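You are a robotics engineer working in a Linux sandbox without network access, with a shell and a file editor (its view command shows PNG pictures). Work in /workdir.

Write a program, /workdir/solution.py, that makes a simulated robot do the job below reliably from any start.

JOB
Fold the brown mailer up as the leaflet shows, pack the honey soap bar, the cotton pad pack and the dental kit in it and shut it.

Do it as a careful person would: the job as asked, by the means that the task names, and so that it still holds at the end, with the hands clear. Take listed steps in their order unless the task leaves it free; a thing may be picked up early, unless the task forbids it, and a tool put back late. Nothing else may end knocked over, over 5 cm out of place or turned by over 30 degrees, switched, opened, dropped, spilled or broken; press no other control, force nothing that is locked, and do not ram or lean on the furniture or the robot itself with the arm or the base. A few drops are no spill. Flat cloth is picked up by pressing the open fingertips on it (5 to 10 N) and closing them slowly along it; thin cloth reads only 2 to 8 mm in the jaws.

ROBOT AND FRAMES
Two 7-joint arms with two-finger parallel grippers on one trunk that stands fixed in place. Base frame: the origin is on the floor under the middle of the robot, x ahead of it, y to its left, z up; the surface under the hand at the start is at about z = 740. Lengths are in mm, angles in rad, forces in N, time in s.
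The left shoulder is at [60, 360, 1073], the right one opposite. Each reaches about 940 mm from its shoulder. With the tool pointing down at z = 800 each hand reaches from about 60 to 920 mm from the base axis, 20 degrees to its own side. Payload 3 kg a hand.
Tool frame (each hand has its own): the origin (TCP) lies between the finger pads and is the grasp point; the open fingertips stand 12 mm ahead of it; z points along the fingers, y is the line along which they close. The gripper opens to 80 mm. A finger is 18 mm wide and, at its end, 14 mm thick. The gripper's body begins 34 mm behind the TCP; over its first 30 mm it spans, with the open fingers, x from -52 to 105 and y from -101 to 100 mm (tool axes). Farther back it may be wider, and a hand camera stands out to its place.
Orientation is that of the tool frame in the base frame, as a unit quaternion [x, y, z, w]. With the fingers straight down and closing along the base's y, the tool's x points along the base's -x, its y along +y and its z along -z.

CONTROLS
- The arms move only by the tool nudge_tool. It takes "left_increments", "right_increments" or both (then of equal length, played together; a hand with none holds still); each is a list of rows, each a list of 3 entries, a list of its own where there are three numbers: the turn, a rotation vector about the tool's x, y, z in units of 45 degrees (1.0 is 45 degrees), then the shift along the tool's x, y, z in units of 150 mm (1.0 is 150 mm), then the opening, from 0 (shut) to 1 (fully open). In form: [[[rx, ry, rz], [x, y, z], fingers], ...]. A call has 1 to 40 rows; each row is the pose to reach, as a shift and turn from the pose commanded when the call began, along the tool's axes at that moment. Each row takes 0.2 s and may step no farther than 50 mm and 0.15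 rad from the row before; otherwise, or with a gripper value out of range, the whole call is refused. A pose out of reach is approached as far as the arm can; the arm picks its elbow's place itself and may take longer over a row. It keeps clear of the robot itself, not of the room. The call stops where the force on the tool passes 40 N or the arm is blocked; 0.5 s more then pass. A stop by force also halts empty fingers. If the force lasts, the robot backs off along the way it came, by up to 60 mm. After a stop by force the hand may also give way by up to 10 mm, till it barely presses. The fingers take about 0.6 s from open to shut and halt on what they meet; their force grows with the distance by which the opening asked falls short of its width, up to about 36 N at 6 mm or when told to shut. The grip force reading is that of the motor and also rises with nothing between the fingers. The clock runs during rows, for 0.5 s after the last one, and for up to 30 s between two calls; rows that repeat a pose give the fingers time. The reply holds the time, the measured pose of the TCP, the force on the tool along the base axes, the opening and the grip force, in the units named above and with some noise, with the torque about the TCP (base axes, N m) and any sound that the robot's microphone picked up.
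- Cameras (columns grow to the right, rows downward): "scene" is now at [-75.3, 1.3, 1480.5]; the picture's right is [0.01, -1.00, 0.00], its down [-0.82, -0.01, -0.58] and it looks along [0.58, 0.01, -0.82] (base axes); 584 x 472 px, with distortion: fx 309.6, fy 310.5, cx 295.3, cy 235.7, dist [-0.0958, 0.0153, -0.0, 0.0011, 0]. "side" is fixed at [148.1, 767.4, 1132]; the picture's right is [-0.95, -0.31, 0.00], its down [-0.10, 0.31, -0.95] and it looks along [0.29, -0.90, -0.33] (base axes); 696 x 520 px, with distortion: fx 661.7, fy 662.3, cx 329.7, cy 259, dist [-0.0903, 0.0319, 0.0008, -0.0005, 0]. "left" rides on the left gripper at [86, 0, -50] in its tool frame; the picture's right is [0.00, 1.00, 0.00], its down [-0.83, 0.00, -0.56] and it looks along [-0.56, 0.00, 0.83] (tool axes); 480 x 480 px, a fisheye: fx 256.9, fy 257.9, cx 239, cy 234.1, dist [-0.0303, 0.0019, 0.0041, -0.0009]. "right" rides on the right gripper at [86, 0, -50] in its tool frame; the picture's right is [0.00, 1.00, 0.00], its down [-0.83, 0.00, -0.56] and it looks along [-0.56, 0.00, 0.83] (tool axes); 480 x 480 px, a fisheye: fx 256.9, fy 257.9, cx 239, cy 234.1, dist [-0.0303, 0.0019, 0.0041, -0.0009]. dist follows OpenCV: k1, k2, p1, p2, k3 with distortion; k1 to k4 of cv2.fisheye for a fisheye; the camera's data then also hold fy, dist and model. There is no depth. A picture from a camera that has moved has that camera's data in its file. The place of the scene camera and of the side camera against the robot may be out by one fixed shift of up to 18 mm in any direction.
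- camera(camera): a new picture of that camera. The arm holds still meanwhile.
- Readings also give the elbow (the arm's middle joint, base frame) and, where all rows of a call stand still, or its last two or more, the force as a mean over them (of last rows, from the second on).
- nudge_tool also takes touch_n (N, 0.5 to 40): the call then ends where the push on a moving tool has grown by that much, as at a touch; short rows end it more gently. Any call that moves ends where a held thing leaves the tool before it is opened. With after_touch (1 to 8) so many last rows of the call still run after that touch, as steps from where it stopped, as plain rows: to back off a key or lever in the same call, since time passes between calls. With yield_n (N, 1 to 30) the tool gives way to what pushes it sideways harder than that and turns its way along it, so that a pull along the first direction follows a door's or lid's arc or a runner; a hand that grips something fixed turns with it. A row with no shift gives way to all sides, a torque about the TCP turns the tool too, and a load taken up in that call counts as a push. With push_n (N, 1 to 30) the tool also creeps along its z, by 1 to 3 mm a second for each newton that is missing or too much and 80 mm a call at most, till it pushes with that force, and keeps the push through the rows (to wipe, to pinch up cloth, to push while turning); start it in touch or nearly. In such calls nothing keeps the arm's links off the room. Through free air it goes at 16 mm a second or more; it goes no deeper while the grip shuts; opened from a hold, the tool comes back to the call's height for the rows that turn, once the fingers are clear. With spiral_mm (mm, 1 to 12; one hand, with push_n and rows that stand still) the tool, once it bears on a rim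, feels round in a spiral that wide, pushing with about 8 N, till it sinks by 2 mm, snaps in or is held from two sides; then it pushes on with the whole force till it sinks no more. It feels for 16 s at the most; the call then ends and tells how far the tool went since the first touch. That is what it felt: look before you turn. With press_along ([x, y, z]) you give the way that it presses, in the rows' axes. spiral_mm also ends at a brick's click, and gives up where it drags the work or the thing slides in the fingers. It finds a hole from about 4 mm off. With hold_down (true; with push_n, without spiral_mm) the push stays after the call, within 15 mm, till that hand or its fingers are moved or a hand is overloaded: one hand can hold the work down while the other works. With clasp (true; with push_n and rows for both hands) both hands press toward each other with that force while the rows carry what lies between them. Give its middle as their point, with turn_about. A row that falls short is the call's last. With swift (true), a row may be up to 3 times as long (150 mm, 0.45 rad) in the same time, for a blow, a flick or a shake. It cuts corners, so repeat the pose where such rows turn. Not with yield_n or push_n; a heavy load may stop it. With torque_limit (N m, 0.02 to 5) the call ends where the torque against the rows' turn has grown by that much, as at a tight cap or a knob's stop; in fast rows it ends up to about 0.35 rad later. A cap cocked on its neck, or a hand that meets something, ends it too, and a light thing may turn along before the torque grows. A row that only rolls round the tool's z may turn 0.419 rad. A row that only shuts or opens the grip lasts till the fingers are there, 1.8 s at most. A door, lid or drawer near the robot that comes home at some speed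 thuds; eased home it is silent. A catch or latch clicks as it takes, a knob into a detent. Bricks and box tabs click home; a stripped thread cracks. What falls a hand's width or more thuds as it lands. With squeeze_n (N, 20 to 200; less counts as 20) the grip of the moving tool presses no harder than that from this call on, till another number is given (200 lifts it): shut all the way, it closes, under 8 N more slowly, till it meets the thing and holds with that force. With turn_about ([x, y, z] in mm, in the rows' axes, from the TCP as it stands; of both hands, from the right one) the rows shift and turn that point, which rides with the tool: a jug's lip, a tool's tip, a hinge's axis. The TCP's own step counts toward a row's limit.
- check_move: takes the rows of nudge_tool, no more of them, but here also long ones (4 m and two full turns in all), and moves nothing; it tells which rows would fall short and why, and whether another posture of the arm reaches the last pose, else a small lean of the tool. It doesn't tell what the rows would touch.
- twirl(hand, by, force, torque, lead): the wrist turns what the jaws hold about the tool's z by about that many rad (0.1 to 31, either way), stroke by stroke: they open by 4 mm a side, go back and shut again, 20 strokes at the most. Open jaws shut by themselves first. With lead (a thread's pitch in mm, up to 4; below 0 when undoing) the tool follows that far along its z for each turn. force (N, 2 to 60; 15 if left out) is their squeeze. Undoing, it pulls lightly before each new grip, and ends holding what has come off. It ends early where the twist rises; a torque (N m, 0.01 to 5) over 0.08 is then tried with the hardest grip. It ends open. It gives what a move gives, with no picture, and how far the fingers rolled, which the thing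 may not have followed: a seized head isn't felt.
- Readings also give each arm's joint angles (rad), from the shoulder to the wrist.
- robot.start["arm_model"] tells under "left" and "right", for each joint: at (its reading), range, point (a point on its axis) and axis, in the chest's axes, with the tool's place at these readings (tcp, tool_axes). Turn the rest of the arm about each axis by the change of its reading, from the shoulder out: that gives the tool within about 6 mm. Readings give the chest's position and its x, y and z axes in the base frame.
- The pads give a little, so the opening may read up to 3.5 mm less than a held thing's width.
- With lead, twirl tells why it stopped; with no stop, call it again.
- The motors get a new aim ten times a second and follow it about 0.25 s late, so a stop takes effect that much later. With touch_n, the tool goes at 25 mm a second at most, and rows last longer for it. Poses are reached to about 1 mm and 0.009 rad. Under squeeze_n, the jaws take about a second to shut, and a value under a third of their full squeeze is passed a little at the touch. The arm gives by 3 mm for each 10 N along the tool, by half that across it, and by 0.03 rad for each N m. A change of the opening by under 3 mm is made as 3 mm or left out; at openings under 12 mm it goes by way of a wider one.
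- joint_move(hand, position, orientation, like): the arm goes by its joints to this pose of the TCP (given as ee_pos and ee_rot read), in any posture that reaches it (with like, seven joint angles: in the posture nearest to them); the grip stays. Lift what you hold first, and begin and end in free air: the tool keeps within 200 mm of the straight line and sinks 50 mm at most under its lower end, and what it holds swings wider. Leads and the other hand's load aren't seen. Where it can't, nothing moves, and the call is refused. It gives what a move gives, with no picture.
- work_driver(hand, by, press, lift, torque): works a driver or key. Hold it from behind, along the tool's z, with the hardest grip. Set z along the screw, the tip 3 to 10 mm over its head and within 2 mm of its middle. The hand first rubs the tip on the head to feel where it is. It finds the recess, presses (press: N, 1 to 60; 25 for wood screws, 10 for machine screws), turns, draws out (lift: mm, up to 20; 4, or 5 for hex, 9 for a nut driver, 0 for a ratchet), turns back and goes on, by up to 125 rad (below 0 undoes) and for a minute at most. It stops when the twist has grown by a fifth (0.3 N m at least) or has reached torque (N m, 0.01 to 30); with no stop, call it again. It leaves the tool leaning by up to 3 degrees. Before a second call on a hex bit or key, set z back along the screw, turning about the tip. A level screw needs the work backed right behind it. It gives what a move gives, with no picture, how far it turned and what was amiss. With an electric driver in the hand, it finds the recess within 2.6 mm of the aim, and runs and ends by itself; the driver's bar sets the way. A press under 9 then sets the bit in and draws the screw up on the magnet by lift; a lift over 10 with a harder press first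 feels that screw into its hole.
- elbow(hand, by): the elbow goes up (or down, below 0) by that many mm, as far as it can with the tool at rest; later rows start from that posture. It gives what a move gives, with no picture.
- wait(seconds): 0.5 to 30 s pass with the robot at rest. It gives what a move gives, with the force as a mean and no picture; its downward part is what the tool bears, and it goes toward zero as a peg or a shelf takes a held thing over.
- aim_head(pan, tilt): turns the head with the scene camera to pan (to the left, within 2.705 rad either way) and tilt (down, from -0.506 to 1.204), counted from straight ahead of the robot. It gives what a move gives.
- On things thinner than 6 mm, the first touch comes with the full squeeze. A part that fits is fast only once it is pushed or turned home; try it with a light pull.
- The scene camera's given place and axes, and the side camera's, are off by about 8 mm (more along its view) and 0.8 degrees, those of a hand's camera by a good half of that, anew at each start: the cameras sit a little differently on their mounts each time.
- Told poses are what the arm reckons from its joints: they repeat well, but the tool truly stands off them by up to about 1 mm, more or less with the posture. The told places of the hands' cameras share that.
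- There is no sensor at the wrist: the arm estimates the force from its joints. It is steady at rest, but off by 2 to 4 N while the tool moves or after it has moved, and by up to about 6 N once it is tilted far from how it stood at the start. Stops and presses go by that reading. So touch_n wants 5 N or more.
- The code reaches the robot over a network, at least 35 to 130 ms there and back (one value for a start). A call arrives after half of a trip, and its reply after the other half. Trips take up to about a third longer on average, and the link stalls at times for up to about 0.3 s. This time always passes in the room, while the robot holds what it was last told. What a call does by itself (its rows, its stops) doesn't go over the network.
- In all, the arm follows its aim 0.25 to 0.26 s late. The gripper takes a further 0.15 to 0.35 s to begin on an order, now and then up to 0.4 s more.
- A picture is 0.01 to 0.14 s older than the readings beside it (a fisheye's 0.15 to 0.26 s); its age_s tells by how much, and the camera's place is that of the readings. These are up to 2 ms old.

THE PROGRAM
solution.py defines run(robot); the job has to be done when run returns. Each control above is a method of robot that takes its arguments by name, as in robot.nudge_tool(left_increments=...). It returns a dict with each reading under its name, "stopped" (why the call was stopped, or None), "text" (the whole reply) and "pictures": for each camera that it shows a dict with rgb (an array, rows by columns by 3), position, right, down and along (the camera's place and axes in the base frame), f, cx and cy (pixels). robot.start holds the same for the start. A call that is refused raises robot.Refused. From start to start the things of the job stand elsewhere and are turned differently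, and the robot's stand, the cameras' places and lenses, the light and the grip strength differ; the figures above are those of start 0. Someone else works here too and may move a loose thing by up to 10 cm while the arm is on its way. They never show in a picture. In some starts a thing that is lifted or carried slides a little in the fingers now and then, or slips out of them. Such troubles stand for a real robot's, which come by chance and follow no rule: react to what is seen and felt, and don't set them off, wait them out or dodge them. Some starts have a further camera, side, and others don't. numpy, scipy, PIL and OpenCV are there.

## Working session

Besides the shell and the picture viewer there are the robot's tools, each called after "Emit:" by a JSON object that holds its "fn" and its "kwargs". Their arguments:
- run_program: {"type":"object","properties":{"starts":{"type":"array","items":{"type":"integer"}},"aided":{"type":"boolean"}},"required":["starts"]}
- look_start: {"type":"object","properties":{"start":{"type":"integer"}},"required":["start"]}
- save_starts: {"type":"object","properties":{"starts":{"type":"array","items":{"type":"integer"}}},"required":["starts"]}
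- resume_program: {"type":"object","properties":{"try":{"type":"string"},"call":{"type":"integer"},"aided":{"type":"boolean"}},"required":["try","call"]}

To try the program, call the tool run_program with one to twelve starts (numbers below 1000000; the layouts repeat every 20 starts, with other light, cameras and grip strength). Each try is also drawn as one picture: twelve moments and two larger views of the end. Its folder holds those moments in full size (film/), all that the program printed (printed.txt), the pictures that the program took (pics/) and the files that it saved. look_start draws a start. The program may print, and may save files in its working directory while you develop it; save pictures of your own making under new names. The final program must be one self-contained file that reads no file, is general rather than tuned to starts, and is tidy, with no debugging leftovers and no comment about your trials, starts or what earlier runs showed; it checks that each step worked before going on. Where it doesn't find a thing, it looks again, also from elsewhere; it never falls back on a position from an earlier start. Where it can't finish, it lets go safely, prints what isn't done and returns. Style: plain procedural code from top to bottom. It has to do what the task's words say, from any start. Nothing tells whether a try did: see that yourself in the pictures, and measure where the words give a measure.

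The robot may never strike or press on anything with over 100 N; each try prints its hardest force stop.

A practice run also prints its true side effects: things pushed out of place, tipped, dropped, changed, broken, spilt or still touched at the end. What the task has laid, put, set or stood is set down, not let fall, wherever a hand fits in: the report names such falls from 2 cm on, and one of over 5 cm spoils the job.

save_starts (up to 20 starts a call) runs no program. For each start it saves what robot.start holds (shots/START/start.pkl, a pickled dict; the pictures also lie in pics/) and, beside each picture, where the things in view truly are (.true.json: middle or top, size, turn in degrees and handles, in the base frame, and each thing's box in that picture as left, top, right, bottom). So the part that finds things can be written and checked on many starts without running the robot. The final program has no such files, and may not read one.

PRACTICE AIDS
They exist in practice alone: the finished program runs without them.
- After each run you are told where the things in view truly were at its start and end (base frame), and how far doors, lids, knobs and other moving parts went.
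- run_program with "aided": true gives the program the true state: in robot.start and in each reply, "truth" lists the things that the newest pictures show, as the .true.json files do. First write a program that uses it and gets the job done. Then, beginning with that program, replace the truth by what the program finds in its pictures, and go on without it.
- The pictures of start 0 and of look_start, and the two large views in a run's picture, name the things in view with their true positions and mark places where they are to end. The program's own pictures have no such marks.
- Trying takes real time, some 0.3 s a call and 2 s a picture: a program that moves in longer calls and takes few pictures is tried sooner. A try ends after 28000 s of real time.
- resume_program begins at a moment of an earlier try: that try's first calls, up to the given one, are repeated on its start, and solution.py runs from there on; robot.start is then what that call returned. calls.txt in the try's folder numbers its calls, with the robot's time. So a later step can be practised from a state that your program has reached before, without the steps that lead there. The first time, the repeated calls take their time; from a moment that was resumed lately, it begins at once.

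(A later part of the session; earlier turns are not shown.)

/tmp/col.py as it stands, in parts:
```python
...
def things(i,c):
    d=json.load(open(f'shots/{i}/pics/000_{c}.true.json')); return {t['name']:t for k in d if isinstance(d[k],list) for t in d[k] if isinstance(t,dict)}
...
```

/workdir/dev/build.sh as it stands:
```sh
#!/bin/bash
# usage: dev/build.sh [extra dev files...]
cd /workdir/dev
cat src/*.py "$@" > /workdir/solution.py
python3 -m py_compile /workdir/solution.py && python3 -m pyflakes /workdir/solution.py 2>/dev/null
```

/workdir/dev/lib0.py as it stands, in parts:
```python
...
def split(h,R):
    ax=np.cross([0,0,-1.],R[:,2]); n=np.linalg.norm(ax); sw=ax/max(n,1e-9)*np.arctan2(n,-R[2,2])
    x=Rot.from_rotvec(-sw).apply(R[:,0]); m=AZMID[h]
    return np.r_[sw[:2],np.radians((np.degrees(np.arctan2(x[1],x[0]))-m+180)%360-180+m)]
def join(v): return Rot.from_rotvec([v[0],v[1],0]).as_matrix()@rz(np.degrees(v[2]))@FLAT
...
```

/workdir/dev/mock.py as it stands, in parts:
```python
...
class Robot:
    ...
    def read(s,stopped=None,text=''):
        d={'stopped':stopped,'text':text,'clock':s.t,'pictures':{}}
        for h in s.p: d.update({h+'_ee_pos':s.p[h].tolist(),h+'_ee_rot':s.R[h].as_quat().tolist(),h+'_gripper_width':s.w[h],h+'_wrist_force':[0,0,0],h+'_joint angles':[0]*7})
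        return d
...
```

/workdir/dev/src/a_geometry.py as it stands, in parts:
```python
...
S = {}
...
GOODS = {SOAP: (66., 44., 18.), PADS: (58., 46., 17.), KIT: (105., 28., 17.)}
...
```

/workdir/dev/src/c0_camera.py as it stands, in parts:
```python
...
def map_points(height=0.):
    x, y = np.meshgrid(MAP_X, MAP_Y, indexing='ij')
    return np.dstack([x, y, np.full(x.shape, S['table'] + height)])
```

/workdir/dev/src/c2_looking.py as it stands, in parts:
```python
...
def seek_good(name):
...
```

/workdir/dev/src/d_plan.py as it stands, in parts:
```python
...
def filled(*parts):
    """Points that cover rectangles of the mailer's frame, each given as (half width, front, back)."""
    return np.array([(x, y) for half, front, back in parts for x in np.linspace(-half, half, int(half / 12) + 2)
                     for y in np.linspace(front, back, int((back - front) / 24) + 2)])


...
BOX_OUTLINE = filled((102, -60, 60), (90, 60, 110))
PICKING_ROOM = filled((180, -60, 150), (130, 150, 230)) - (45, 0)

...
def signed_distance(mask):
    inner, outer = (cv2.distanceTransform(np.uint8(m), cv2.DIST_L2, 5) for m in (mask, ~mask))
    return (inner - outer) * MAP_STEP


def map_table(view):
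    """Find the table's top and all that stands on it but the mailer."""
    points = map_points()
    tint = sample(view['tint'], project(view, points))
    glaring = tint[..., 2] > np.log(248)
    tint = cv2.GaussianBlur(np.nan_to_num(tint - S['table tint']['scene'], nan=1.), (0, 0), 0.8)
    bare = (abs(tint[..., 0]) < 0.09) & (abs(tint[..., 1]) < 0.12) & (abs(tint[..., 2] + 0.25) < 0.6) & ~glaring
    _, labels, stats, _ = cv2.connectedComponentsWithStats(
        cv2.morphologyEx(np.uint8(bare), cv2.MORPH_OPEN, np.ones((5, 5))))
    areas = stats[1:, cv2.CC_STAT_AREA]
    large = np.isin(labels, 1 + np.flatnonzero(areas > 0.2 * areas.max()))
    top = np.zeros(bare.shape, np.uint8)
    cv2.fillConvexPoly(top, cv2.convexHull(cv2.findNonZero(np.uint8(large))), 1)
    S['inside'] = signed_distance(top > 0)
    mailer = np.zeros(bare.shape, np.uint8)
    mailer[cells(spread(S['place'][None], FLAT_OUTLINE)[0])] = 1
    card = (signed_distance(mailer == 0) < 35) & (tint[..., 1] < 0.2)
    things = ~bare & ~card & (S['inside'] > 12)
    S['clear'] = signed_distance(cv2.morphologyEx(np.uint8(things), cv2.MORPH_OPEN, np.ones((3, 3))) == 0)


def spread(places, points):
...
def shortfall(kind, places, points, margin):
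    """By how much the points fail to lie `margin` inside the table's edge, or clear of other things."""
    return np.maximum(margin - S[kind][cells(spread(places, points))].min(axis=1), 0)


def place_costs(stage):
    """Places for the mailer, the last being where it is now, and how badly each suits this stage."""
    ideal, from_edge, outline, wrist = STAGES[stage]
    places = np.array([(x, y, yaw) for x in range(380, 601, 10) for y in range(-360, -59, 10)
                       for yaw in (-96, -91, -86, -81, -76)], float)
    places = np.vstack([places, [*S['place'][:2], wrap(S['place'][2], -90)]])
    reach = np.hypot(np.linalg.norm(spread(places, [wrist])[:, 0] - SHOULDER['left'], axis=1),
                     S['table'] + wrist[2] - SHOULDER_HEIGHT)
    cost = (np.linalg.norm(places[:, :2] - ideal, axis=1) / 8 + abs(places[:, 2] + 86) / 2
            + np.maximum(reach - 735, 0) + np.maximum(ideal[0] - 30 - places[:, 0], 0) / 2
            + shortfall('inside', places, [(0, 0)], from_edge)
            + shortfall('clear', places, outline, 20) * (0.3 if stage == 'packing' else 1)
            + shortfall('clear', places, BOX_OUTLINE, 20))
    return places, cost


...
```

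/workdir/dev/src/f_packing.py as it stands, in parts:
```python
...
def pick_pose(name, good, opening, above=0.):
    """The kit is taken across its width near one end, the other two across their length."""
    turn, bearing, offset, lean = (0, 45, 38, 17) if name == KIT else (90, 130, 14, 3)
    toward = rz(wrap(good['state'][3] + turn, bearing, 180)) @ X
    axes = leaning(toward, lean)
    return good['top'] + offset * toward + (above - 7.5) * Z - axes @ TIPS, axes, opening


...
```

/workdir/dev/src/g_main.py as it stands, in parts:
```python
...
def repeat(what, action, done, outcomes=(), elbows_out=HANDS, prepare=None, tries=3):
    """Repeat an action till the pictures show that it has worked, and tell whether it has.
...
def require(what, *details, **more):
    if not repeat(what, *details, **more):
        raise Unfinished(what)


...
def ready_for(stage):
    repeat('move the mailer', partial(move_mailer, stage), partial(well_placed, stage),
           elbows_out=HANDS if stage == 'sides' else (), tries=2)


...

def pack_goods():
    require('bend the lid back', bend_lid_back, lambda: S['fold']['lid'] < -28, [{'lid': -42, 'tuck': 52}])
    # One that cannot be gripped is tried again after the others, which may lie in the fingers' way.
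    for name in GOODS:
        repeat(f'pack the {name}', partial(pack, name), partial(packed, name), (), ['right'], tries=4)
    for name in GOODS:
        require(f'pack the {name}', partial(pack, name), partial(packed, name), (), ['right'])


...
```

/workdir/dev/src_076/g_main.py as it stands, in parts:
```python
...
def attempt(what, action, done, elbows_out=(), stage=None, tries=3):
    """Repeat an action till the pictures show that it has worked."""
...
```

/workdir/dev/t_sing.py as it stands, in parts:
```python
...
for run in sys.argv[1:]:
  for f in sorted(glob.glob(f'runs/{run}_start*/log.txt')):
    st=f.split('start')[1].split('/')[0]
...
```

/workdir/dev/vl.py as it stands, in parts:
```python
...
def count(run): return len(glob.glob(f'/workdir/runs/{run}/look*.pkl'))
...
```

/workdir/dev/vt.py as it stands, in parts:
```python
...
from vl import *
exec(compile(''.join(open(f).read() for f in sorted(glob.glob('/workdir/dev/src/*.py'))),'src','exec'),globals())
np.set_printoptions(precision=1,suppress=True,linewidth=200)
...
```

View /workdir/pics/tmp.png

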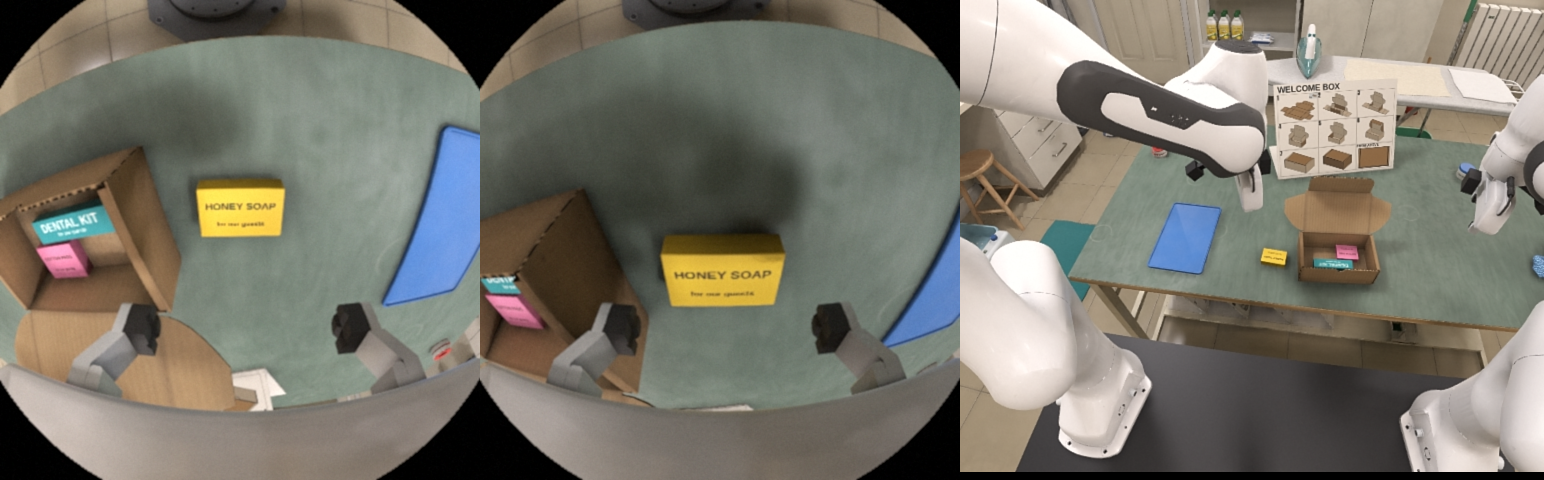

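```bash
cd /workdir; python3 - <<'E'
def rep(f,*pairs):
    p='dev/src/'+f; s=open(p).read()
    for a,b in pairs:
        assert s.count(a)==1,(f,a); s=s.replace(a,b)
    open(p,'w').write(s)
rep('d_plan.py',
("""PICKING_ROOM =""","""OPEN_BOX_OUTLINE = filled((102, -60, 60), (142, 70, 135))
PICKING_ROOM ="""),
("""            + shortfall('clear', places, BOX_OUTLINE, 20))
""","""            + shortfall('clear', places, BOX_OUTLINE, 20)
            + shortfall('picking hand', places, OPEN_BOX_OUTLINE, 20) * (2 if stage == 'packing' else 0))
"""),
("""    S['clear'] = signed_distance(cv2.morphologyEx(np.uint8(things), cv2.MORPH_OPEN, np.ones((3, 3))) == 0)
""","""    S['clear'] = signed_distance(cv2.morphologyEx(np.uint8(things), cv2.MORPH_OPEN, np.ones((3, 3))) == 0)
    S['picking hand'] = np.full(bare.shape, np.inf)
"""),
("""lie `margin` inside the table's edge, or clear of other things.""","""lie `margin` inside the table's edge, or clear of things or of a hand."""))
rep('g_main.py',
("""def pack_goods():""","""def make_room(name):
    \"\"\"Move the box away where the hand that picks this good would come down on it.\"\"\"
    position, axes, _ = pick_pose(name, seek_good(name), 80)
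    offsets = (map_points() - position) * (1, 1, 0)
    S['picking hand'] = np.maximum(abs(offsets @ axes[:, 0] - 40) - 90, abs(offsets @ axes[:, 1]) - 100)
    ready_for('packing')


def pack_goods():"""),
("""    for name in GOODS:
        repeat(f'pack the {name}', partial(pack, name), partial(packed, name), (), ['right'], tries=4)
    for name in GOODS:
        require(f'pack the {name}', partial(pack, name), partial(packed, name), (), ['right'])
""","""    for attempt in (repeat, require):
        for name in GOODS:
            attempt(f'pack the {name}', partial(pack, name), partial(packed, name), (), ['right'],
                    partial(make_room, name), 4)
"""))
E
dev/build.sh; grep -E '!! .*(limit|blocked)' runs/07[6-9]*/log.txt runs/080*/log.txt | sed -E 's/ +/ /g; s/runs\///; s/\/log.txt//; s/the force on the tool passed its limit at//; s/\(the readings.*//; s/[a-zA-Z]+=-?[0-9]+ ?//g' | cut -c1-290; dev/f.sh 078_start65 26 34; cat dev/res.sh
```

```text
077_start37:85 t251 take_wall:820 fold_ears:1047 |r [ 66 -64 36] F[-1 -2 1] w2.8 q[-0.6 1.7 0.5 -3. ] M[491, -212, 742] y-86 t0 !! stopped in row 2 (right hand):  40 N 
077_start40:115 t291 pry_front_wall:912 fold_front_wall:933 |l [ 3 -127 21] F[ 1 -2 1] w0.0 q[ 0.3 -0.3 0.6 1.7] |r [ 0 28 8] F[-1 0 0] w70 q[-0.2 0.2 0.9 -3.2] M[404, -194, 741] y-76 t0 !! stopped in row 5 (right hand):  40 N 
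077_start42:14 t22 slide_flat:880 |r [ 0 42 3] F[-1 -2 0] w80 q[-0. 0.1 0.1 -1.1] M[404, -296, 742] y-85 t0 !! stopped in row 4 (right hand):  40 N 
078_start61:132 t411 lock_side:1151 fold_side:1189 |l [-99 -2 8] F[3 2 1] w3.0 q[ 0.9 -1.1 0.9 1.5] |r [ 96 -29 31] F[-3 -1 3] w9.1 q[-0.1 0.9 0. -0.6] M[488, -204, 742] y-86 t0 !! stopped in row 4 (left hand):  40 N 
080_start82:14 t26 slide_flat:891 |r [ 3 73 3] F[ 1 -1 0] w80 q[-0. 0.1 0.1 -1.1] M[417, -294, 742] y-85 t0 !! stopped in row 18 (right hand):  40 N 
080_start82:139 t406 roll_side:1124 raise_side:1151 fold_side:1204 |l [-99 0 10] F[0 0 2] w3.0 q[ 0.9 -1. 1. 1.4] |r [107 -8 17] F[-1 -1 0] w80 q[-2.3 -0.7 0.4 0.2] M[524, -247, 741] y-84 t0 !! stopped in row 23 (right hand):  40 N 
080_start92:144 t418 lock_side:1168 lock_side:1698 fold_side:1205 |l [-98 -1 8] F[3 0 5] w2.7 q[ 0.6 -0.8 0.6 1.4] |r [ 96 -26 30] F[-3 1 0] w9.2 q[-2.2 -1.5 0.5 1.2] M[491, -175, 742] y-88 t0 !! stopped in row 3 (left hand):  40 N 
080_start94:133 t398 lock_side:1168 lock_side:1698 fold_side:1205 |l [-97 -2 8] F[ 3 -4 -1] w2.9 q[ 0.9 -1.1 0.9 1.5] |r [ 98 -27 30] F[-1 1 1] w9.3 q[-0.1 0.8 0. -0.5] M[481, -177, 742] y-89 t0 !! stopped in row 2 (left hand):  40 N 
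26 t48 pry_front_wall:915 fold_front_wall:945 |l [2 -132 1] F[1 -11 1] w0.0 |r [1 27 7] F[0 0 17] w71 M[519, -173, 741] y-116 t0
27 t51 pry_front_wall:920 fold_front_wall:945 |l [2 -131 12] F[0 -6 -3] w0.0 |r [1 27 7] F[-1 1 17] w71 F=9 M[520, -173, 742] y-117 t0
28 t55 pry_front_wall:921 fold_front_wall:945 |l [3 -104 54] F[0 -7 4] w0.0 |r [1 28 7] F[-1 2 17] w71 F=54 M[520, -174, 741] y-116 t0
29 t57 fold_front_wall:947 |l [0 -134 13] F[-1 0 1] w0.0 |r [1 28 7] F[-1 2 17] w71 F=23
30 t61 fold_front_wall:950 |l [1 -38 46] F[0 -2 5] w0.0 |r [1 28 7] F[-1 2 17] w71 F=121
31 t70 fold_front_wall:951 |l [1 -38 46] F[1 -2 4] w0.0 |r [1 28 7] F[-1 2 17] w71
32 t73 fold_front_wall:952 |l [0 -115 95] F[0 0 0] w0.0 |r [1 28 7] F[-1 2 17] w71 F=71
33 t78 fold_front_wall:954 |l [0 -115 95] F[0 1 -1] w0.0 M[520, -174, 742] y-116 t0
34 t80 views_from:611 look:620 look:1628
#!/bin/bash
# usage: res.sh RUN_startN lookNumber 'first step' 'last step' [extra files]; builds a resumable solution.py
cat > /workdir/dev/_res.py <<P


def survey():
    d = pickle.load(open('/workdir/runs/$1/look$(printf %02d $2).pkl', 'rb'))
    aim = S['aim']
    S.update(d['S'])
    S['aim'] = {h: (*aim[h][:2], d['S']['aim'][h][2]) for h in HANDS}
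    TR.update({k: v for k, v in d['truth'].items()})
    look()


_logged_repeat = repeat


def repeat(what, *a, **k):
    LOG['on'] = LOG.get('on') or '$3' in what
    if not LOG['on']:
        return True
    result = _logged_repeat(what, *a, **k)
    if '$4' and '$4' in what:
        raise SystemExit
    return result
P
/workdir/dev/build.sh aid.py aid_vision.py _res.py ${@:5}
python3 -c "
import pickle; d=pickle.load(open('/workdir/runs/$1/look$(printf %02d $2).pkl','rb')); print('resume at call',d['call'],d['what'])"
```

```bash
cd /workdir; cat > dev/seg.py <<'E'
import sys
for r in sys.argv[1:]:
    L=[l.split() for l in open(f'/workdir/runs/{r}/calls.txt') if l[0].isdigit()]
    out=[];last=0;lt=0
    for i,l in enumerate(L):
        if i>=2 and all(x[3]=='camera' for x in L[i-2:i+1]):
            out.append(f'{l[0]}:{float(l[1])-lt:.0f}s'); lt=float(l[1])
    print(r,' '.join(out))
E
python3 dev/seg.py 081_start103 081_start106 081_start101 081_start112
```

```text
081_start103 18:28s 39:62s 63:86s 84:71s 105:73s 116:32s 144:75s 155:29s 178:58s 194:41s 214:40s 233:37s 252:35s 262:21s 274:39s 286:40s 298:47s 318:46s 326:24s
081_start106 18:28s 38:62s 46:19s 66:62s 90:86s 111:72s 132:72s 143:31s 176:82s 187:30s 218:70s 234:42s 247:22s 266:35s 285:36s 304:37s 314:21s 326:39s 338:40s 350:46s 372:49s 380:25s
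081_start101 18:28s 37:59s 44:16s 64:60s 89:89s 110:72s 131:74s 144:36s 171:75s 183:32s 208:60s 224:42s 244:41s 263:39s 282:40s 292:22s 304:39s 316:40s 328:46s 349:48s 357:24s
081_start112 18:26s 37:54s 48:31s 73:92s 94:72s 115:73s 126:30s 153:73s 165:31s 188:55s 204:41s 224:39s 236:18s 255:36s 270:24s 289:35s 302:43s 314:40s 326:46s 347:47s 355:25s
```

View /workdir/runs/081_start106/film.png

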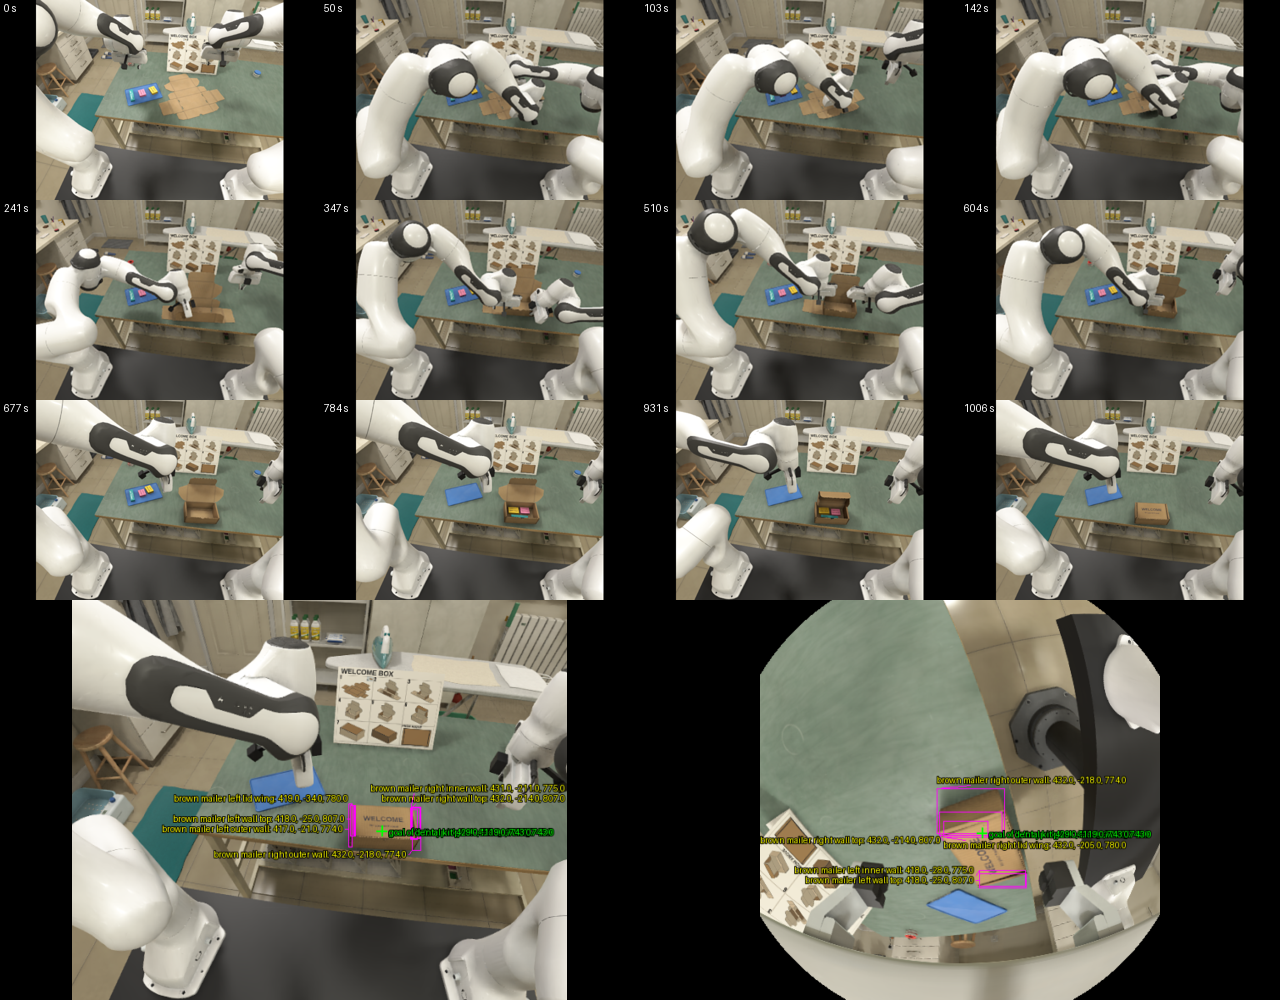

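```bash
cd /workdir; for f in runs/078_* runs/080_*; do echo -n "$(basename $f | sed 's/.*start//'):"; grep -E '^## LOOK.*fold up the front' $f/log.txt | sed -E 's/.*wall: (F=[0-9]+)?.*/\1/' | tr '\n' ',' ; echo -n ' '; done; echo; for r in 078_start61 078_start66 078_start60 080_start84; do echo $r; grep -E 'pry_front|^## LOOK[23] ' runs/$r/log.txt | sed -E 's/ +/ /g; s/fold_front_wall:[0-9]+//; s/pry_front_wall//' | cut -c1-190; done; for r in 100 104 109 111 110 102 107; do python3 dev/seg.py 081_start$r | cut -c1-60; done
```

```text
60:F=69, 61:F=68, 62:F=71, 64:F=13,F=19,F=70, 65:F=71, 66:F=15,F=17,F=70, 69:F=70, 70:F=69, 71:F=70, 73:F=70, 75:F=70, 76:F=70, 82:F=69, 83:F=71, 84:F=69, 87:F=71, 88:F=69, 92:F=71, 94:F=69, 95:F=71, 96:F=70, 97:F=70, 98:F=70, 99:F=70, 
078_start61
## LOOK2 c18 t28 touch the mailer: M[409, -166, 742] y-62 t0 err[ 0. -0.3]y-0.6 q 0.95 
24 t50 :912  |l [ 2 -135 1] F[1 1 2] w0.0 q[ 0.2 -0.3 0.6 1.9] |r [ 0 27 7] F[-1 -3 19] w71 q[-0.1 0.2 0.9 -3.1] M[409, -166, 741] y-62 t0 
25 t52 :915  |l [ 2 -131 1] F[ 1 -3 2] w0.0 q[ 0.2 -0.3 0.6 1.8] |r [ 0 27 7] F[-1 -3 18] w71 q[-0.1 0.2 0.9 -3.1] M[409, -166, 741] y-62 t0 
26 t53 :915  |l [ 2 -130 1] F[ 1 -5 0] w0.0 q[ 0.2 -0.3 0.6 1.8] |r [ 0 27 7] F[-1 -2 18] w71 q[-0.1 0.2 0.9 -3.1] M[409, -166, 741] y-62 t0 
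27 t56 :920  |l [ 1 -129 12] F[ 0 -4 -2] w0.0 q[ 0.2 -0.3 0.6 1.8] |r [ 0 28 7] F[ 0 0 19] w71 q[-0.1 0.2 0.9 -3.1] F=9 M[410, -165, 742] y-63 t0 
28 t60 :921  |l [ 1 -104 52] F[ 0 -6 3] w0.0 q[ 0.2 -0.2 0.6 1.8] |r [ 0 29 7] F[ 0 2 18] w71 q[-0.1 0.2 0.9 -3.1] F=52 M[410, -165, 741] y-62 t0 
## LOOK3 c37 t88 fold up the front wall: F=68 M[410, -165, 742] y-62 t0 err[ 0.3 -0.3]y-0.7 q 0.97 
078_start66
## LOOK2 c18 t28 touch the mailer: M[553, -140, 742] y-65 t0 err[-0.4 0.3]y0.4 q 0.96 
25 t52 :912  |l [ 2 -135 1] F[-1 1 -1] w0.0 q[ 0.1 -0.1 0.6 1.5] |r [ 1 28 7] F[ 0 -1 18] w70 q[-1.9 -1.1 1.6 -2.4] M[553, -140, 741] y-65 t0 
26 t54 :915  |l [ 1 -131 1] F[ 0 -4 -1] w0.0 q[ 0.1 -0.1 0.6 1.5] |r [ 1 28 7] F[ 0 0 18] w70 q[-1.9 -1.1 1.6 -2.4] M[553, -140, 741] y-65 t0 
27 t55 :915  |l [ 2 -131 1] F[-1 -6 0] w0.0 q[ 0.1 -0.1 0.6 1.5] |r [ 1 28 7] F[ 0 1 18] w70 q[-1.9 -1.1 1.6 -2.4] M[553, -140, 741] y-65 t0 
28 t58 :920  |l [ 2 -130 12] F[ 0 -5 -4] w0.0 q[ 0.1 -0.1 0.6 1.5] |r [ 1 28 7] F[ 0 2 18] w70 q[-1.9 -1.1 1.6 -2.4] F=9 M[553, -140, 742] y-65 t0 
29 t61 :921  |l [ 2 -115 43] F[ 1 -7 -2] w0.0 q[ 0.1 -0.1 0.7 1.5] |r [ 1 29 7] F[ 0 7 16] w70 q[-1.9 -1.1 1.6 -2.4] F=40 M[554, -139, 742] y-65 t0 !! left hand out of reach, approached as f
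## LOOK3 c42 t90 fold up the front wall: F=15 M[554, -139, 741] y-65 t0 err[0.1 0.4]y0.3 q 0.96 
56 t130 :912  |l [ 4 -133 16] F[ 0 1 -2] w0.0 q[ 0.1 -0.1 0.7 1.5] |r [ 0 26 7] F[ 0 2 14] w71 q[-1.9 -1.1 1.7 -2.4] F=15 M[554, -139, 741] y-65 t0 
57 t132 :915  |l [ 4 -129 15] F[ 1 -2 -1] w0.0 q[ 0.1 -0.1 0.7 1.5] |r [ 0 26 7] F[ 0 2 14] w71 q[-1.9 -1.1 1.7 -2.4] F=15 M[554, -139, 741] y-65 t0 
58 t134 :915  |l [ 4 -129 15] F[ 0 -5 0] w0.0 q[ 0.1 -0.1 0.7 1.5] |r [ 0 26 7] F[ 0 2 14] w71 q[-1.9 -1.1 1.7 -2.4] F=15 M[554, -139, 741] y-65 t0 
59 t136 :920  |l [ 4 -125 26] F[ 1 -6 0] w0.0 q[ 0.1 -0.1 0.7 1.5] |r [ 0 26 7] F[ 0 2 14] w71 q[-1.9 -1.1 1.7 -2.4] F=26 M[554, -139, 741] y-65 t0 
60 t140 :921  |l [ 4 -116 40] F[ 0 -6 1] w0.0 q[-0.4 0.4 0.7 1.1] |r [ 0 26 7] F[ 0 3 13] w71 q[-1.9 -1.1 1.7 -2.4] F=40 M[555, -139, 741] y-65 t0 !! left hand out of reach, approached as fa
078_start60
## LOOK2 c18 t27 touch the mailer: M[403, -194, 742] y-76 t0 err[0.3 0.2]y0.2 q 0.97 
24 t47 :912  |l [ 2 -135 1] F[ 0 -1 1] w0.0 q[ 0.3 -0.4 0.6 1.7] |r [ 0 27 8] F[ 3 -2 20] w70 q[-0.1 0.2 0.9 -3.1] M[403, -194, 741] y-76 t0 
25 t49 :915  |l [ 2 -131 1] F[ 0 -5 1] w0.0 q[ 0.3 -0.4 0.6 1.7] |r [ 0 27 8] F[ 3 -2 19] w70 q[-0.1 0.2 0.9 -3.1] M[403, -194, 741] y-76 t0 
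26 t51 :915  |l [ 2 -131 1] F[-1 -7 2] w0.0 q[ 0.3 -0.4 0.6 1.7] |r [ 0 27 8] F[ 3 -2 19] w70 q[-0.1 0.2 0.9 -3.1] M[403, -194, 741] y-76 t0 
27 t53 :920  |l [ 2 -130 12] F[-1 -6 -2] w0.0 q[ 0.3 -0.3 0.6 1.7] |r [ 0 27 8] F[ 3 -1 19] w70 q[-0.1 0.2 0.9 -3.1] F=10 M[404, -194, 742] y-76 t0 
28 t57 :921  |l [ 2 -105 52] F[-3 -9 4] w0.0 q[ 0.3 -0.3 0.6 1.6] |r [ 0 28 8] F[ 2 2 16] w70 q[-0.1 0.2 0.9 -3.1] F=52 M[405, -194, 741] y-76 t0 
## LOOK3 c37 t85 fold up the front wall: F=69 M[405, -194, 741] y-76 t0 err[0.1 0.1]y0.3 q 0.95 
080_start84
## LOOK2 c18 t28 touch the mailer: M[509, -272, 742] y-71 t0 err[-0.2 0.4]y0.4 q 0.95 
25 t52 :913  |l [ 2 -135 1] F[-1 1 1] w0.0 q[ 0.2 -0.2 0.9 1.5] |r [ 1 27 7] F[-1 -3 20] w70 q[-1.9 -1.2 1.7 -2.5] M[509, -272, 741] y-71 t0 
26 t54 :916  |l [ 2 -132 1] F[-2 -5 1] w0.0 q[ 0.2 -0.2 0.9 1.5] |r [ 1 27 7] F[-1 -2 19] w70 q[-1.9 -1.2 1.7 -2.5] M[509, -272, 741] y-71 t0 
27 t56 :921  |l [ 2 -131 12] F[-1 -5 -3] w0.0 q[ 0.2 -0.2 0.9 1.5] |r [ 1 28 7] F[ 0 0 18] w70 q[-1.9 -1.2 1.7 -2.5] F=10 M[509, -272, 742] y-71 t0 
28 t61 :922  |l [ 2 -101 52] F[ 0 -1 0] w0.0 q[ 0.1 -0.2 0.9 1.6] |r [ 1 29 7] F[ 0 3 17] w70 q[-1.9 -1.2 1.7 -2.5] F=15 M[510, -271, 741] y-71 t0 
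## LOOK3 c37 t89 fold up the front wall: F=69 M[510, -271, 742] y-71 t0 err[0. 0.6]y0.6 q 0.94 
081_start100 18:27s 37:57s 62:87s 83:71s 104:72s 116:33s 143
081_start104 18:28s 37:59s 61:86s 82:70s 103:73s 121:44s 149
081_start109 18:25s 37:52s 48:26s 73:87s 94:71s 115:72s 128:
081_start111 18:25s 38:56s 62:84s 83:70s 104:72s 115:29s 142
081_start110 18:26s 38:59s 62:87s 83:72s 104:73s 116:32s 143
081_start102 21:32s 29:19s 36:15s 55:56s 80:86s 101:71s 122:
081_start107 18:27s 38:57s 49:29s 74:88s 95:73s 116:73s 129:
```

```bash
cd /workdir; cat > dev/_stop.py <<'E'


_whole_repeat = repeat


def repeat(what, *a, **k):
    result = _whole_repeat(what, *a, **k)
    if 'fold up the front' in what:
        raise SystemExit
    return result
E
dev/build.sh aid.py aid_vision.py _stop.py; diff <(sed -n '/^def pry_front_wall/,/^def turn_mailer/p' dev/src_078/e_steps.py) <(sed -n '/^def pry_front_wall/,/^def turn_mailer/p' dev/src/e_steps.py)
```

```text
3c3
<     upright, radius = leaning(-Y), WALL_HEIGHT + 3
---
>     radius = WALL_HEIGHT + 3
7c7
<         return at(point, upright, 0, FLANK)
---
>         return at(point, leaning(-Y, np.interp(angle, (20, 50), (0, 8))), 0, FLANK)
```

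Emit:
{"fn": "run_program", "kwargs": {"starts": [101,106,105], "aided": true}}

```text
start 101: the program ran to its end; ended at 88 s after 37 calls; force stops 0; side effects: none; picture: runs/082_start101/film.png
truly, at the start (base frame, mm): brown mailer middle [409.0, -165.0, 741.0], turned -62.0 degrees; honey soap bar middle [533.0, 259.0, 753.0], turned 152.0 degrees; brown mailer inside top [412.0, -164.0, 743.0], turned -62.0 degrees; cotton pad pack middle [482.0, 194.0, 752.0], turned 145.0 degrees; dental kit middle [436.0, 135.0, 752.0], turned 139.0 degrees; brown mailer right back ear middle [543.0, -231.0, 741.0], turned to 0.0 degrees (shut 90.0, open 0.0); brown mailer right lid wing middle [619.0, -181.0, 741.0], turned to 0.0 degrees (shut 90.0, open 0.0); brown mailer back wall middle [488.0, -124.0, 741.0], turned to -0.0 degrees (shut 90.0, open 0.0); welcome goods tray middle [487.0, 200.0, 744.0], turned 142.0 degrees; brown mailer right outer wall middle [469.0, -281.0, 741.0], turned to -0.0 degrees (shut 90.0, open 0.0); brown mailer lid middle [567.0, -83.0, 741.0], turned to -0.0 degrees (shut 90.0, open 0.0); brown mailer right wall top middle [486.0, -313.0, 741.0], turned to 0.0 degrees (shut 90.0, open 0.0); brown mailer right inner wall middle [503.0, -344.0, 741.0], turned to 0.0 degrees (shut 90.0, open 0.0); brown mailer tuck flap middle [642.0, -43.0, 741.0], turned to -0.0 degrees (shut 90.0, open 0.0); brown mailer right front ear middle [386.0, -313.0, 741.0], turned to -0.0 degrees (shut 90.0, open 0.0); brown mailer front wall middle [329.0, -207.0, 741.0], turned to 0.0 degrees (shut 90.0, open 0.0)
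truly, at the end (base frame, mm): brown mailer middle [409.0, -165.0, 742.0], turned -62.0 degrees; honey soap bar middle [533.0, 259.0, 753.0], turned 152.0 degrees; brown mailer inside top [413.0, -163.0, 743.0], turned -62.0 degrees; cotton pad pack middle [482.0, 194.0, 752.0], turned 145.0 degrees; dental kit middle [436.0, 135.0, 752.0], turned 139.0 degrees; brown mailer right front ear middle [405.0, -303.0, 771.0], turned to 0.0 degrees (shut 90.0, open 0.0); brown mailer left inner wall middle [315.0, 14.0, 742.0], turned to -0.0 degrees (shut 90.0, open 0.0); brown mailer left wall top middle [332.0, -17.0, 742.0], turned to -0.0 degrees (shut 90.0, open 0.0); brown mailer left back ear middle [432.0, -17.0, 742.0], turned to 0.0 degrees (shut 90.0, open 0.0); brown mailer left outer wall middle [348.0, -49.0, 742.0], turned to 0.5 degrees (shut 90.0, open 0.0); brown mailer left front ear middle [293.0, -90.0, 771.0], turned to 0.0 degrees (shut 90.0, open 0.0); brown mailer right inner wall middle [504.0, -344.0, 742.0], turned to -0.0 degrees (shut 90.0, open 0.0); brown mailer right wall top middle [487.0, -312.0, 742.0], turned to -0.0 degrees (shut 90.0, open 0.0); brown mailer left lid wing middle [516.0, 17.0, 742.0], turned to 0.0 degrees (shut 90.0, open 0.0); brown mailer right outer wall middle [471.0, -281.0, 742.0], turned to 0.5 degrees (shut 90.0, open 0.0); welcome goods tray middle [487.0, 200.0, 744.0], turned 142.0 degrees
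truly, parts that move: brown mailer right back ear turns from 90 (shut) to 0 (open) degrees: 0 at the start, 0 to 0 on the way, 0 at the end; brown mailer right lid wing turns from 90 (shut) to 0 (open) degrees: 0 at the start, 0 to 0 on the way, 0 at the end; brown mailer back wall turns from 90 (shut) to 0 (open) degrees: -0 at the start, -0 to 0.6 on the way, -0 at the end; brown mailer right outer wall turns from 90 (shut) to 0 (open) degrees: -0 at the start, -0 to 0.6 on the way, 0.5 at the end; brown mailer lid turns from 90 (shut) to 0 (open) degrees: -0 at the start, -0 to -0 on the way, -0 at the end; brown mailer right wall top turns from 90 (shut) to 0 (open) degrees: 0 at the start, 0 to 0 on the way, -0 at the end; brown mailer right inner wall turns from 90 (shut) to 0 (open) degrees: 0 at the start, 0 to 0 on the way, -0 at the end; brown mailer tuck flap turns from 90 (shut) to 0 (open) degrees: -0 at the start, -0 to -0 on the way, -0 at the end

start 106: the program ran to its end; ended at 91 s after 38 calls; force stops 0; side effects: none; picture: runs/082_start106/film.png
truly, at the start (base frame, mm): brown mailer middle [553.0, -140.0, 741.0], turned -65.0 degrees; honey soap bar middle [607.0, 151.0, 753.0], turned 36.0 degrees; brown mailer inside top [556.0, -138.0, 743.0], turned -65.0 degrees; cotton pad pack middle [570.0, 225.0, 752.0], turned 29.0 degrees; dental kit middle [538.0, 292.0, 752.0], turned 24.0 degrees; welcome goods tray middle [574.0, 218.0, 744.0], turned 26.0 degrees; brown mailer right outer wall middle [608.0, -258.0, 741.0], turned to -0.0 degrees (shut 90.0, open 0.0); brown mailer right back ear middle [684.0, -211.0, 741.0], turned to 0.0 degrees (shut 90.0, open 0.0); brown mailer right wall top middle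 [624.0, -291.0, 741.0], turned to 0.0 degrees (shut 90.0, open 0.0); brown mailer right inner wall middle [639.0, -323.0, 741.0], turned to 0.0 degrees (shut 90.0, open 0.0); brown mailer right front ear middle [524.0, -286.0, 741.0], turned to -0.0 degrees (shut 90.0, open 0.0); brown mailer back wall middle [634.0, -101.0, 741.0], turned to -0.0 degrees (shut 90.0, open 0.0); brown mailer right lid wing middle [762.0, -164.0, 741.0], turned to 0.0 degrees (shut 90.0, open 0.0); brown mailer front wall middle [471.0, -178.0, 741.0], turned to 0.0 degrees (shut 90.0, open 0.0); brown mailer lid middle [714.0, -64.0, 741.0], turned to -0.0 degrees (shut 90.0, open 0.0); brown mailer left lid wing middle [667.0, 37.0, 741.0], turned to 0.0 degrees (shut 90.0, open 0.0)
truly, at the end (base frame, mm): brown mailer middle [554.0, -139.0, 742.0], turned -65.0 degrees; honey soap bar middle [607.0, 151.0, 753.0], turned 36.0 degrees; brown mailer inside top [558.0, -138.0, 743.0], turned -65.0 degrees; cotton pad pack middle [570.0, 225.0, 752.0], turned 29.0 degrees; dental kit middle [538.0, 292.0, 752.0], turned 24.0 degrees; brown mailer right front ear middle [543.0, -278.0, 771.0], turned to 0.0 degrees (shut 90.0, open 0.0); brown mailer left inner wall middle [468.0, 43.0, 742.0], turned to -0.0 degrees (shut 90.0, open 0.0); brown mailer left wall top middle [483.0, 12.0, 742.0], turned to -0.0 degrees (shut 90.0, open 0.0); brown mailer left back ear middle [583.0, 7.0, 742.0], turned to 0.0 degrees (shut 90.0, open 0.0); brown mailer left outer wall middle [498.0, -21.0, 742.0], turned to 0.3 degrees (shut 90.0, open 0.0); welcome goods tray middle [574.0, 218.0, 744.0], turned 26.0 degrees; brown mailer left front ear middle [440.0, -60.0, 771.0], turned to 0.0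 degrees (shut 90.0, open 0.0); brown mailer right inner wall middle [640.0, -322.0, 742.0], turned to -0.0 degrees (shut 90.0, open 0.0); brown mailer right wall top middle [625.0, -290.0, 742.0], turned to -0.0 degrees (shut 90.0, open 0.0); brown mailer right outer wall middle [610.0, -258.0, 742.0], turned to 0.3 degrees (shut 90.0, open 0.0); brown mailer left lid wing middle [668.0, 37.0, 742.0], turned to 0.0 degrees (shut 90.0, open 0.0)
truly, parts that move: brown mailer right outer wall turns from 90 (shut) to 0 (open) degrees: -0 at the start, -0 to 0.3 on the way, 0.3 at the end; brown mailer right back ear turns from 90 (shut) to 0 (open) degrees: 0 at the start, 0 to 0 on the way, 0 at the end; brown mailer right wall top turns from 90 (shut) to 0 (open) degrees: 0 at the start, 0 to 0 on the way, -0 at the end; brown mailer right inner wall turns from 90 (shut) to 0 (open) degrees: 0 at the start, 0 to 0 on the way, -0 at the end; brown mailer right front ear turns from 90 (shut) to 0 (open) degrees: -0 at the start, -0 to -0 on the way, 0 at the end; brown mailer back wall turns from 90 (shut) to 0 (open) degrees: -0 at the start, -0 to -0 on the way, -0 at the end; brown mailer right lid wing turns from 90 (shut) to 0 (open) degrees: 0 at the start, 0 to 0 on the way, 0 at the end; brown mailer front wall turns from 90 (shut) to 0 (open) degrees: 0 at the start, 0 to 118.4 on the way, 69.1 at the end

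start 105: the program ran to its end; ended at 82 s after 39 calls; force stops 0; side effects: none; picture: runs/082_start105/film.png
truly, at the start (base frame, mm): brown mailer middle [519.0, -173.0, 741.0], turned -116.0 degrees; honey soap bar middle [422.0, 258.0, 753.0], turned -107.0 degrees; brown mailer inside top [522.0, -175.0, 743.0], turned -116.0 degrees; cotton pad pack middle [496.0, 220.0, 752.0], turned -113.0 degrees; dental kit middle [562.0, 187.0, 752.0], turned -119.0 degrees; welcome goods tray middle [489.0, 224.0, 744.0], turned -117.0 degrees; brown mailer right outer wall middle [460.0, -290.0, 741.0], turned to -0.0 degrees (shut 90.0, open 0.0); brown mailer right front ear middle [386.0, -241.0, 741.0], turned to -0.0 degrees (shut 90.0, open 0.0); brown mailer front wall middle [439.0, -133.0, 741.0], turned to 0.0 degrees (shut 90.0, open 0.0); brown mailer right wall top middle [444.0, -322.0, 741.0], turned to 0.0 degrees (shut 90.0, open 0.0); brown mailer right back ear middle [544.0, -320.0, 741.0], turned to 0.0 degrees (shut 90.0, open 0.0); brown mailer back wall middle [600.0, -213.0, 741.0], turned to -0.0 degrees (shut 90.0, open 0.0); brown mailer right inner wall middle [429.0, -354.0, 741.0], turned to 0.0 degrees (shut 90.0, open 0.0); brown mailer left front ear middle [493.0, -26.0, 741.0], turned to -0.0 degrees (shut 90.0, open 0.0); brown mailer left inner wall middle [609.0, 8.0, 741.0], turned to 0.0 degrees (shut 90.0, open 0.0); brown mailer left wall top middle [593.0, -24.0, 741.0], turned to 0.0 degrees (shut 90.0, open 0.0)
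truly, at the end (base frame, mm): brown mailer middle [520.0, -175.0, 741.0], turned -116.0 degrees; honey soap bar middle [422.0, 258.0, 753.0], turned -107.0 degrees; brown mailer inside top [524.0, -176.0, 743.0], turned -116.0 degrees; cotton pad pack middle [496.0, 220.0, 752.0], turned -113.0 degrees; dental kit middle [562.0, 187.0, 752.0], turned -119.0 degrees; brown mailer left front ear middle [513.0, -36.0, 771.0], turned to 0.0 degrees (shut 90.0, open 0.0); brown mailer right inner wall middle [430.0, -356.0, 742.0], turned to -0.0 degrees (shut 90.0, open 0.0); brown mailer right wall top middle [446.0, -324.0, 742.0], turned to -0.0 degrees (shut 90.0, open 0.0); brown mailer right back ear middle [546.0, -322.0, 742.0], turned to 0.0 degrees (shut 90.0, open 0.0); brown mailer right outer wall middle [462.0, -292.0, 742.0], turned to 0.3 degrees (shut 90.0, open 0.0); brown mailer right front ear middle [406.0, -252.0, 771.0], turned to 0.0 degrees (shut 90.0, open 0.0); brown mailer left inner wall middle [610.0, 6.0, 742.0], turned to -0.0 degrees (shut 90.0, open 0.0); brown mailer left wall top middle [595.0, -25.0, 742.0], turned to -0.0 degrees (shut 90.0, open 0.0); brown mailer right lid wing middle [631.0, -354.0, 742.0], turned to 0.0 degrees (shut 90.0, open 0.0); brown mailer left outer wall middle [579.0, -57.0, 742.0], turned to 0.3 degrees (shut 90.0, open 0.0); welcome goods tray middle [489.0, 224.0, 744.0], turned -117.0 degrees
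truly, parts that move: brown mailer right outer wall turns from 90 (shut) to 0 (open) degrees: -0 at the start, -0 to 0.3 on the way, 0.3 at the end; brown mailer right front ear turns from 90 (shut) to 0 (open) degrees: -0 at the start, -0 to -0 on the way, 0 at the end; brown mailer front wall turns from 90 (shut) to 0 (open) degrees: 0 at the start, 0 to 119.2 on the way, 69.6 at the end; brown mailer right wall top turns from 90 (shut) to 0 (open) degrees: 0 at the start, 0 to 0 on the way, -0 at the end; brown mailer right back ear turns from 90 (shut) to 0 (open) degrees: 0 at the start, 0 to 0 on the way, 0 at the end; brown mailer back wall turns from 90 (shut) to 0 (open) degrees: -0 at the start, -0 to -0 on the way, -0 at the end; brown mailer right inner wall turns from 90 (shut) to 0 (open) degrees: 0 at the start, 0 to 0 on the way, -0 at the end; brown mailer left front ear turns from 90 (shut) to 0 (open) degrees: -0 at the start, -0 to -0 on the way, 0 at the end
```

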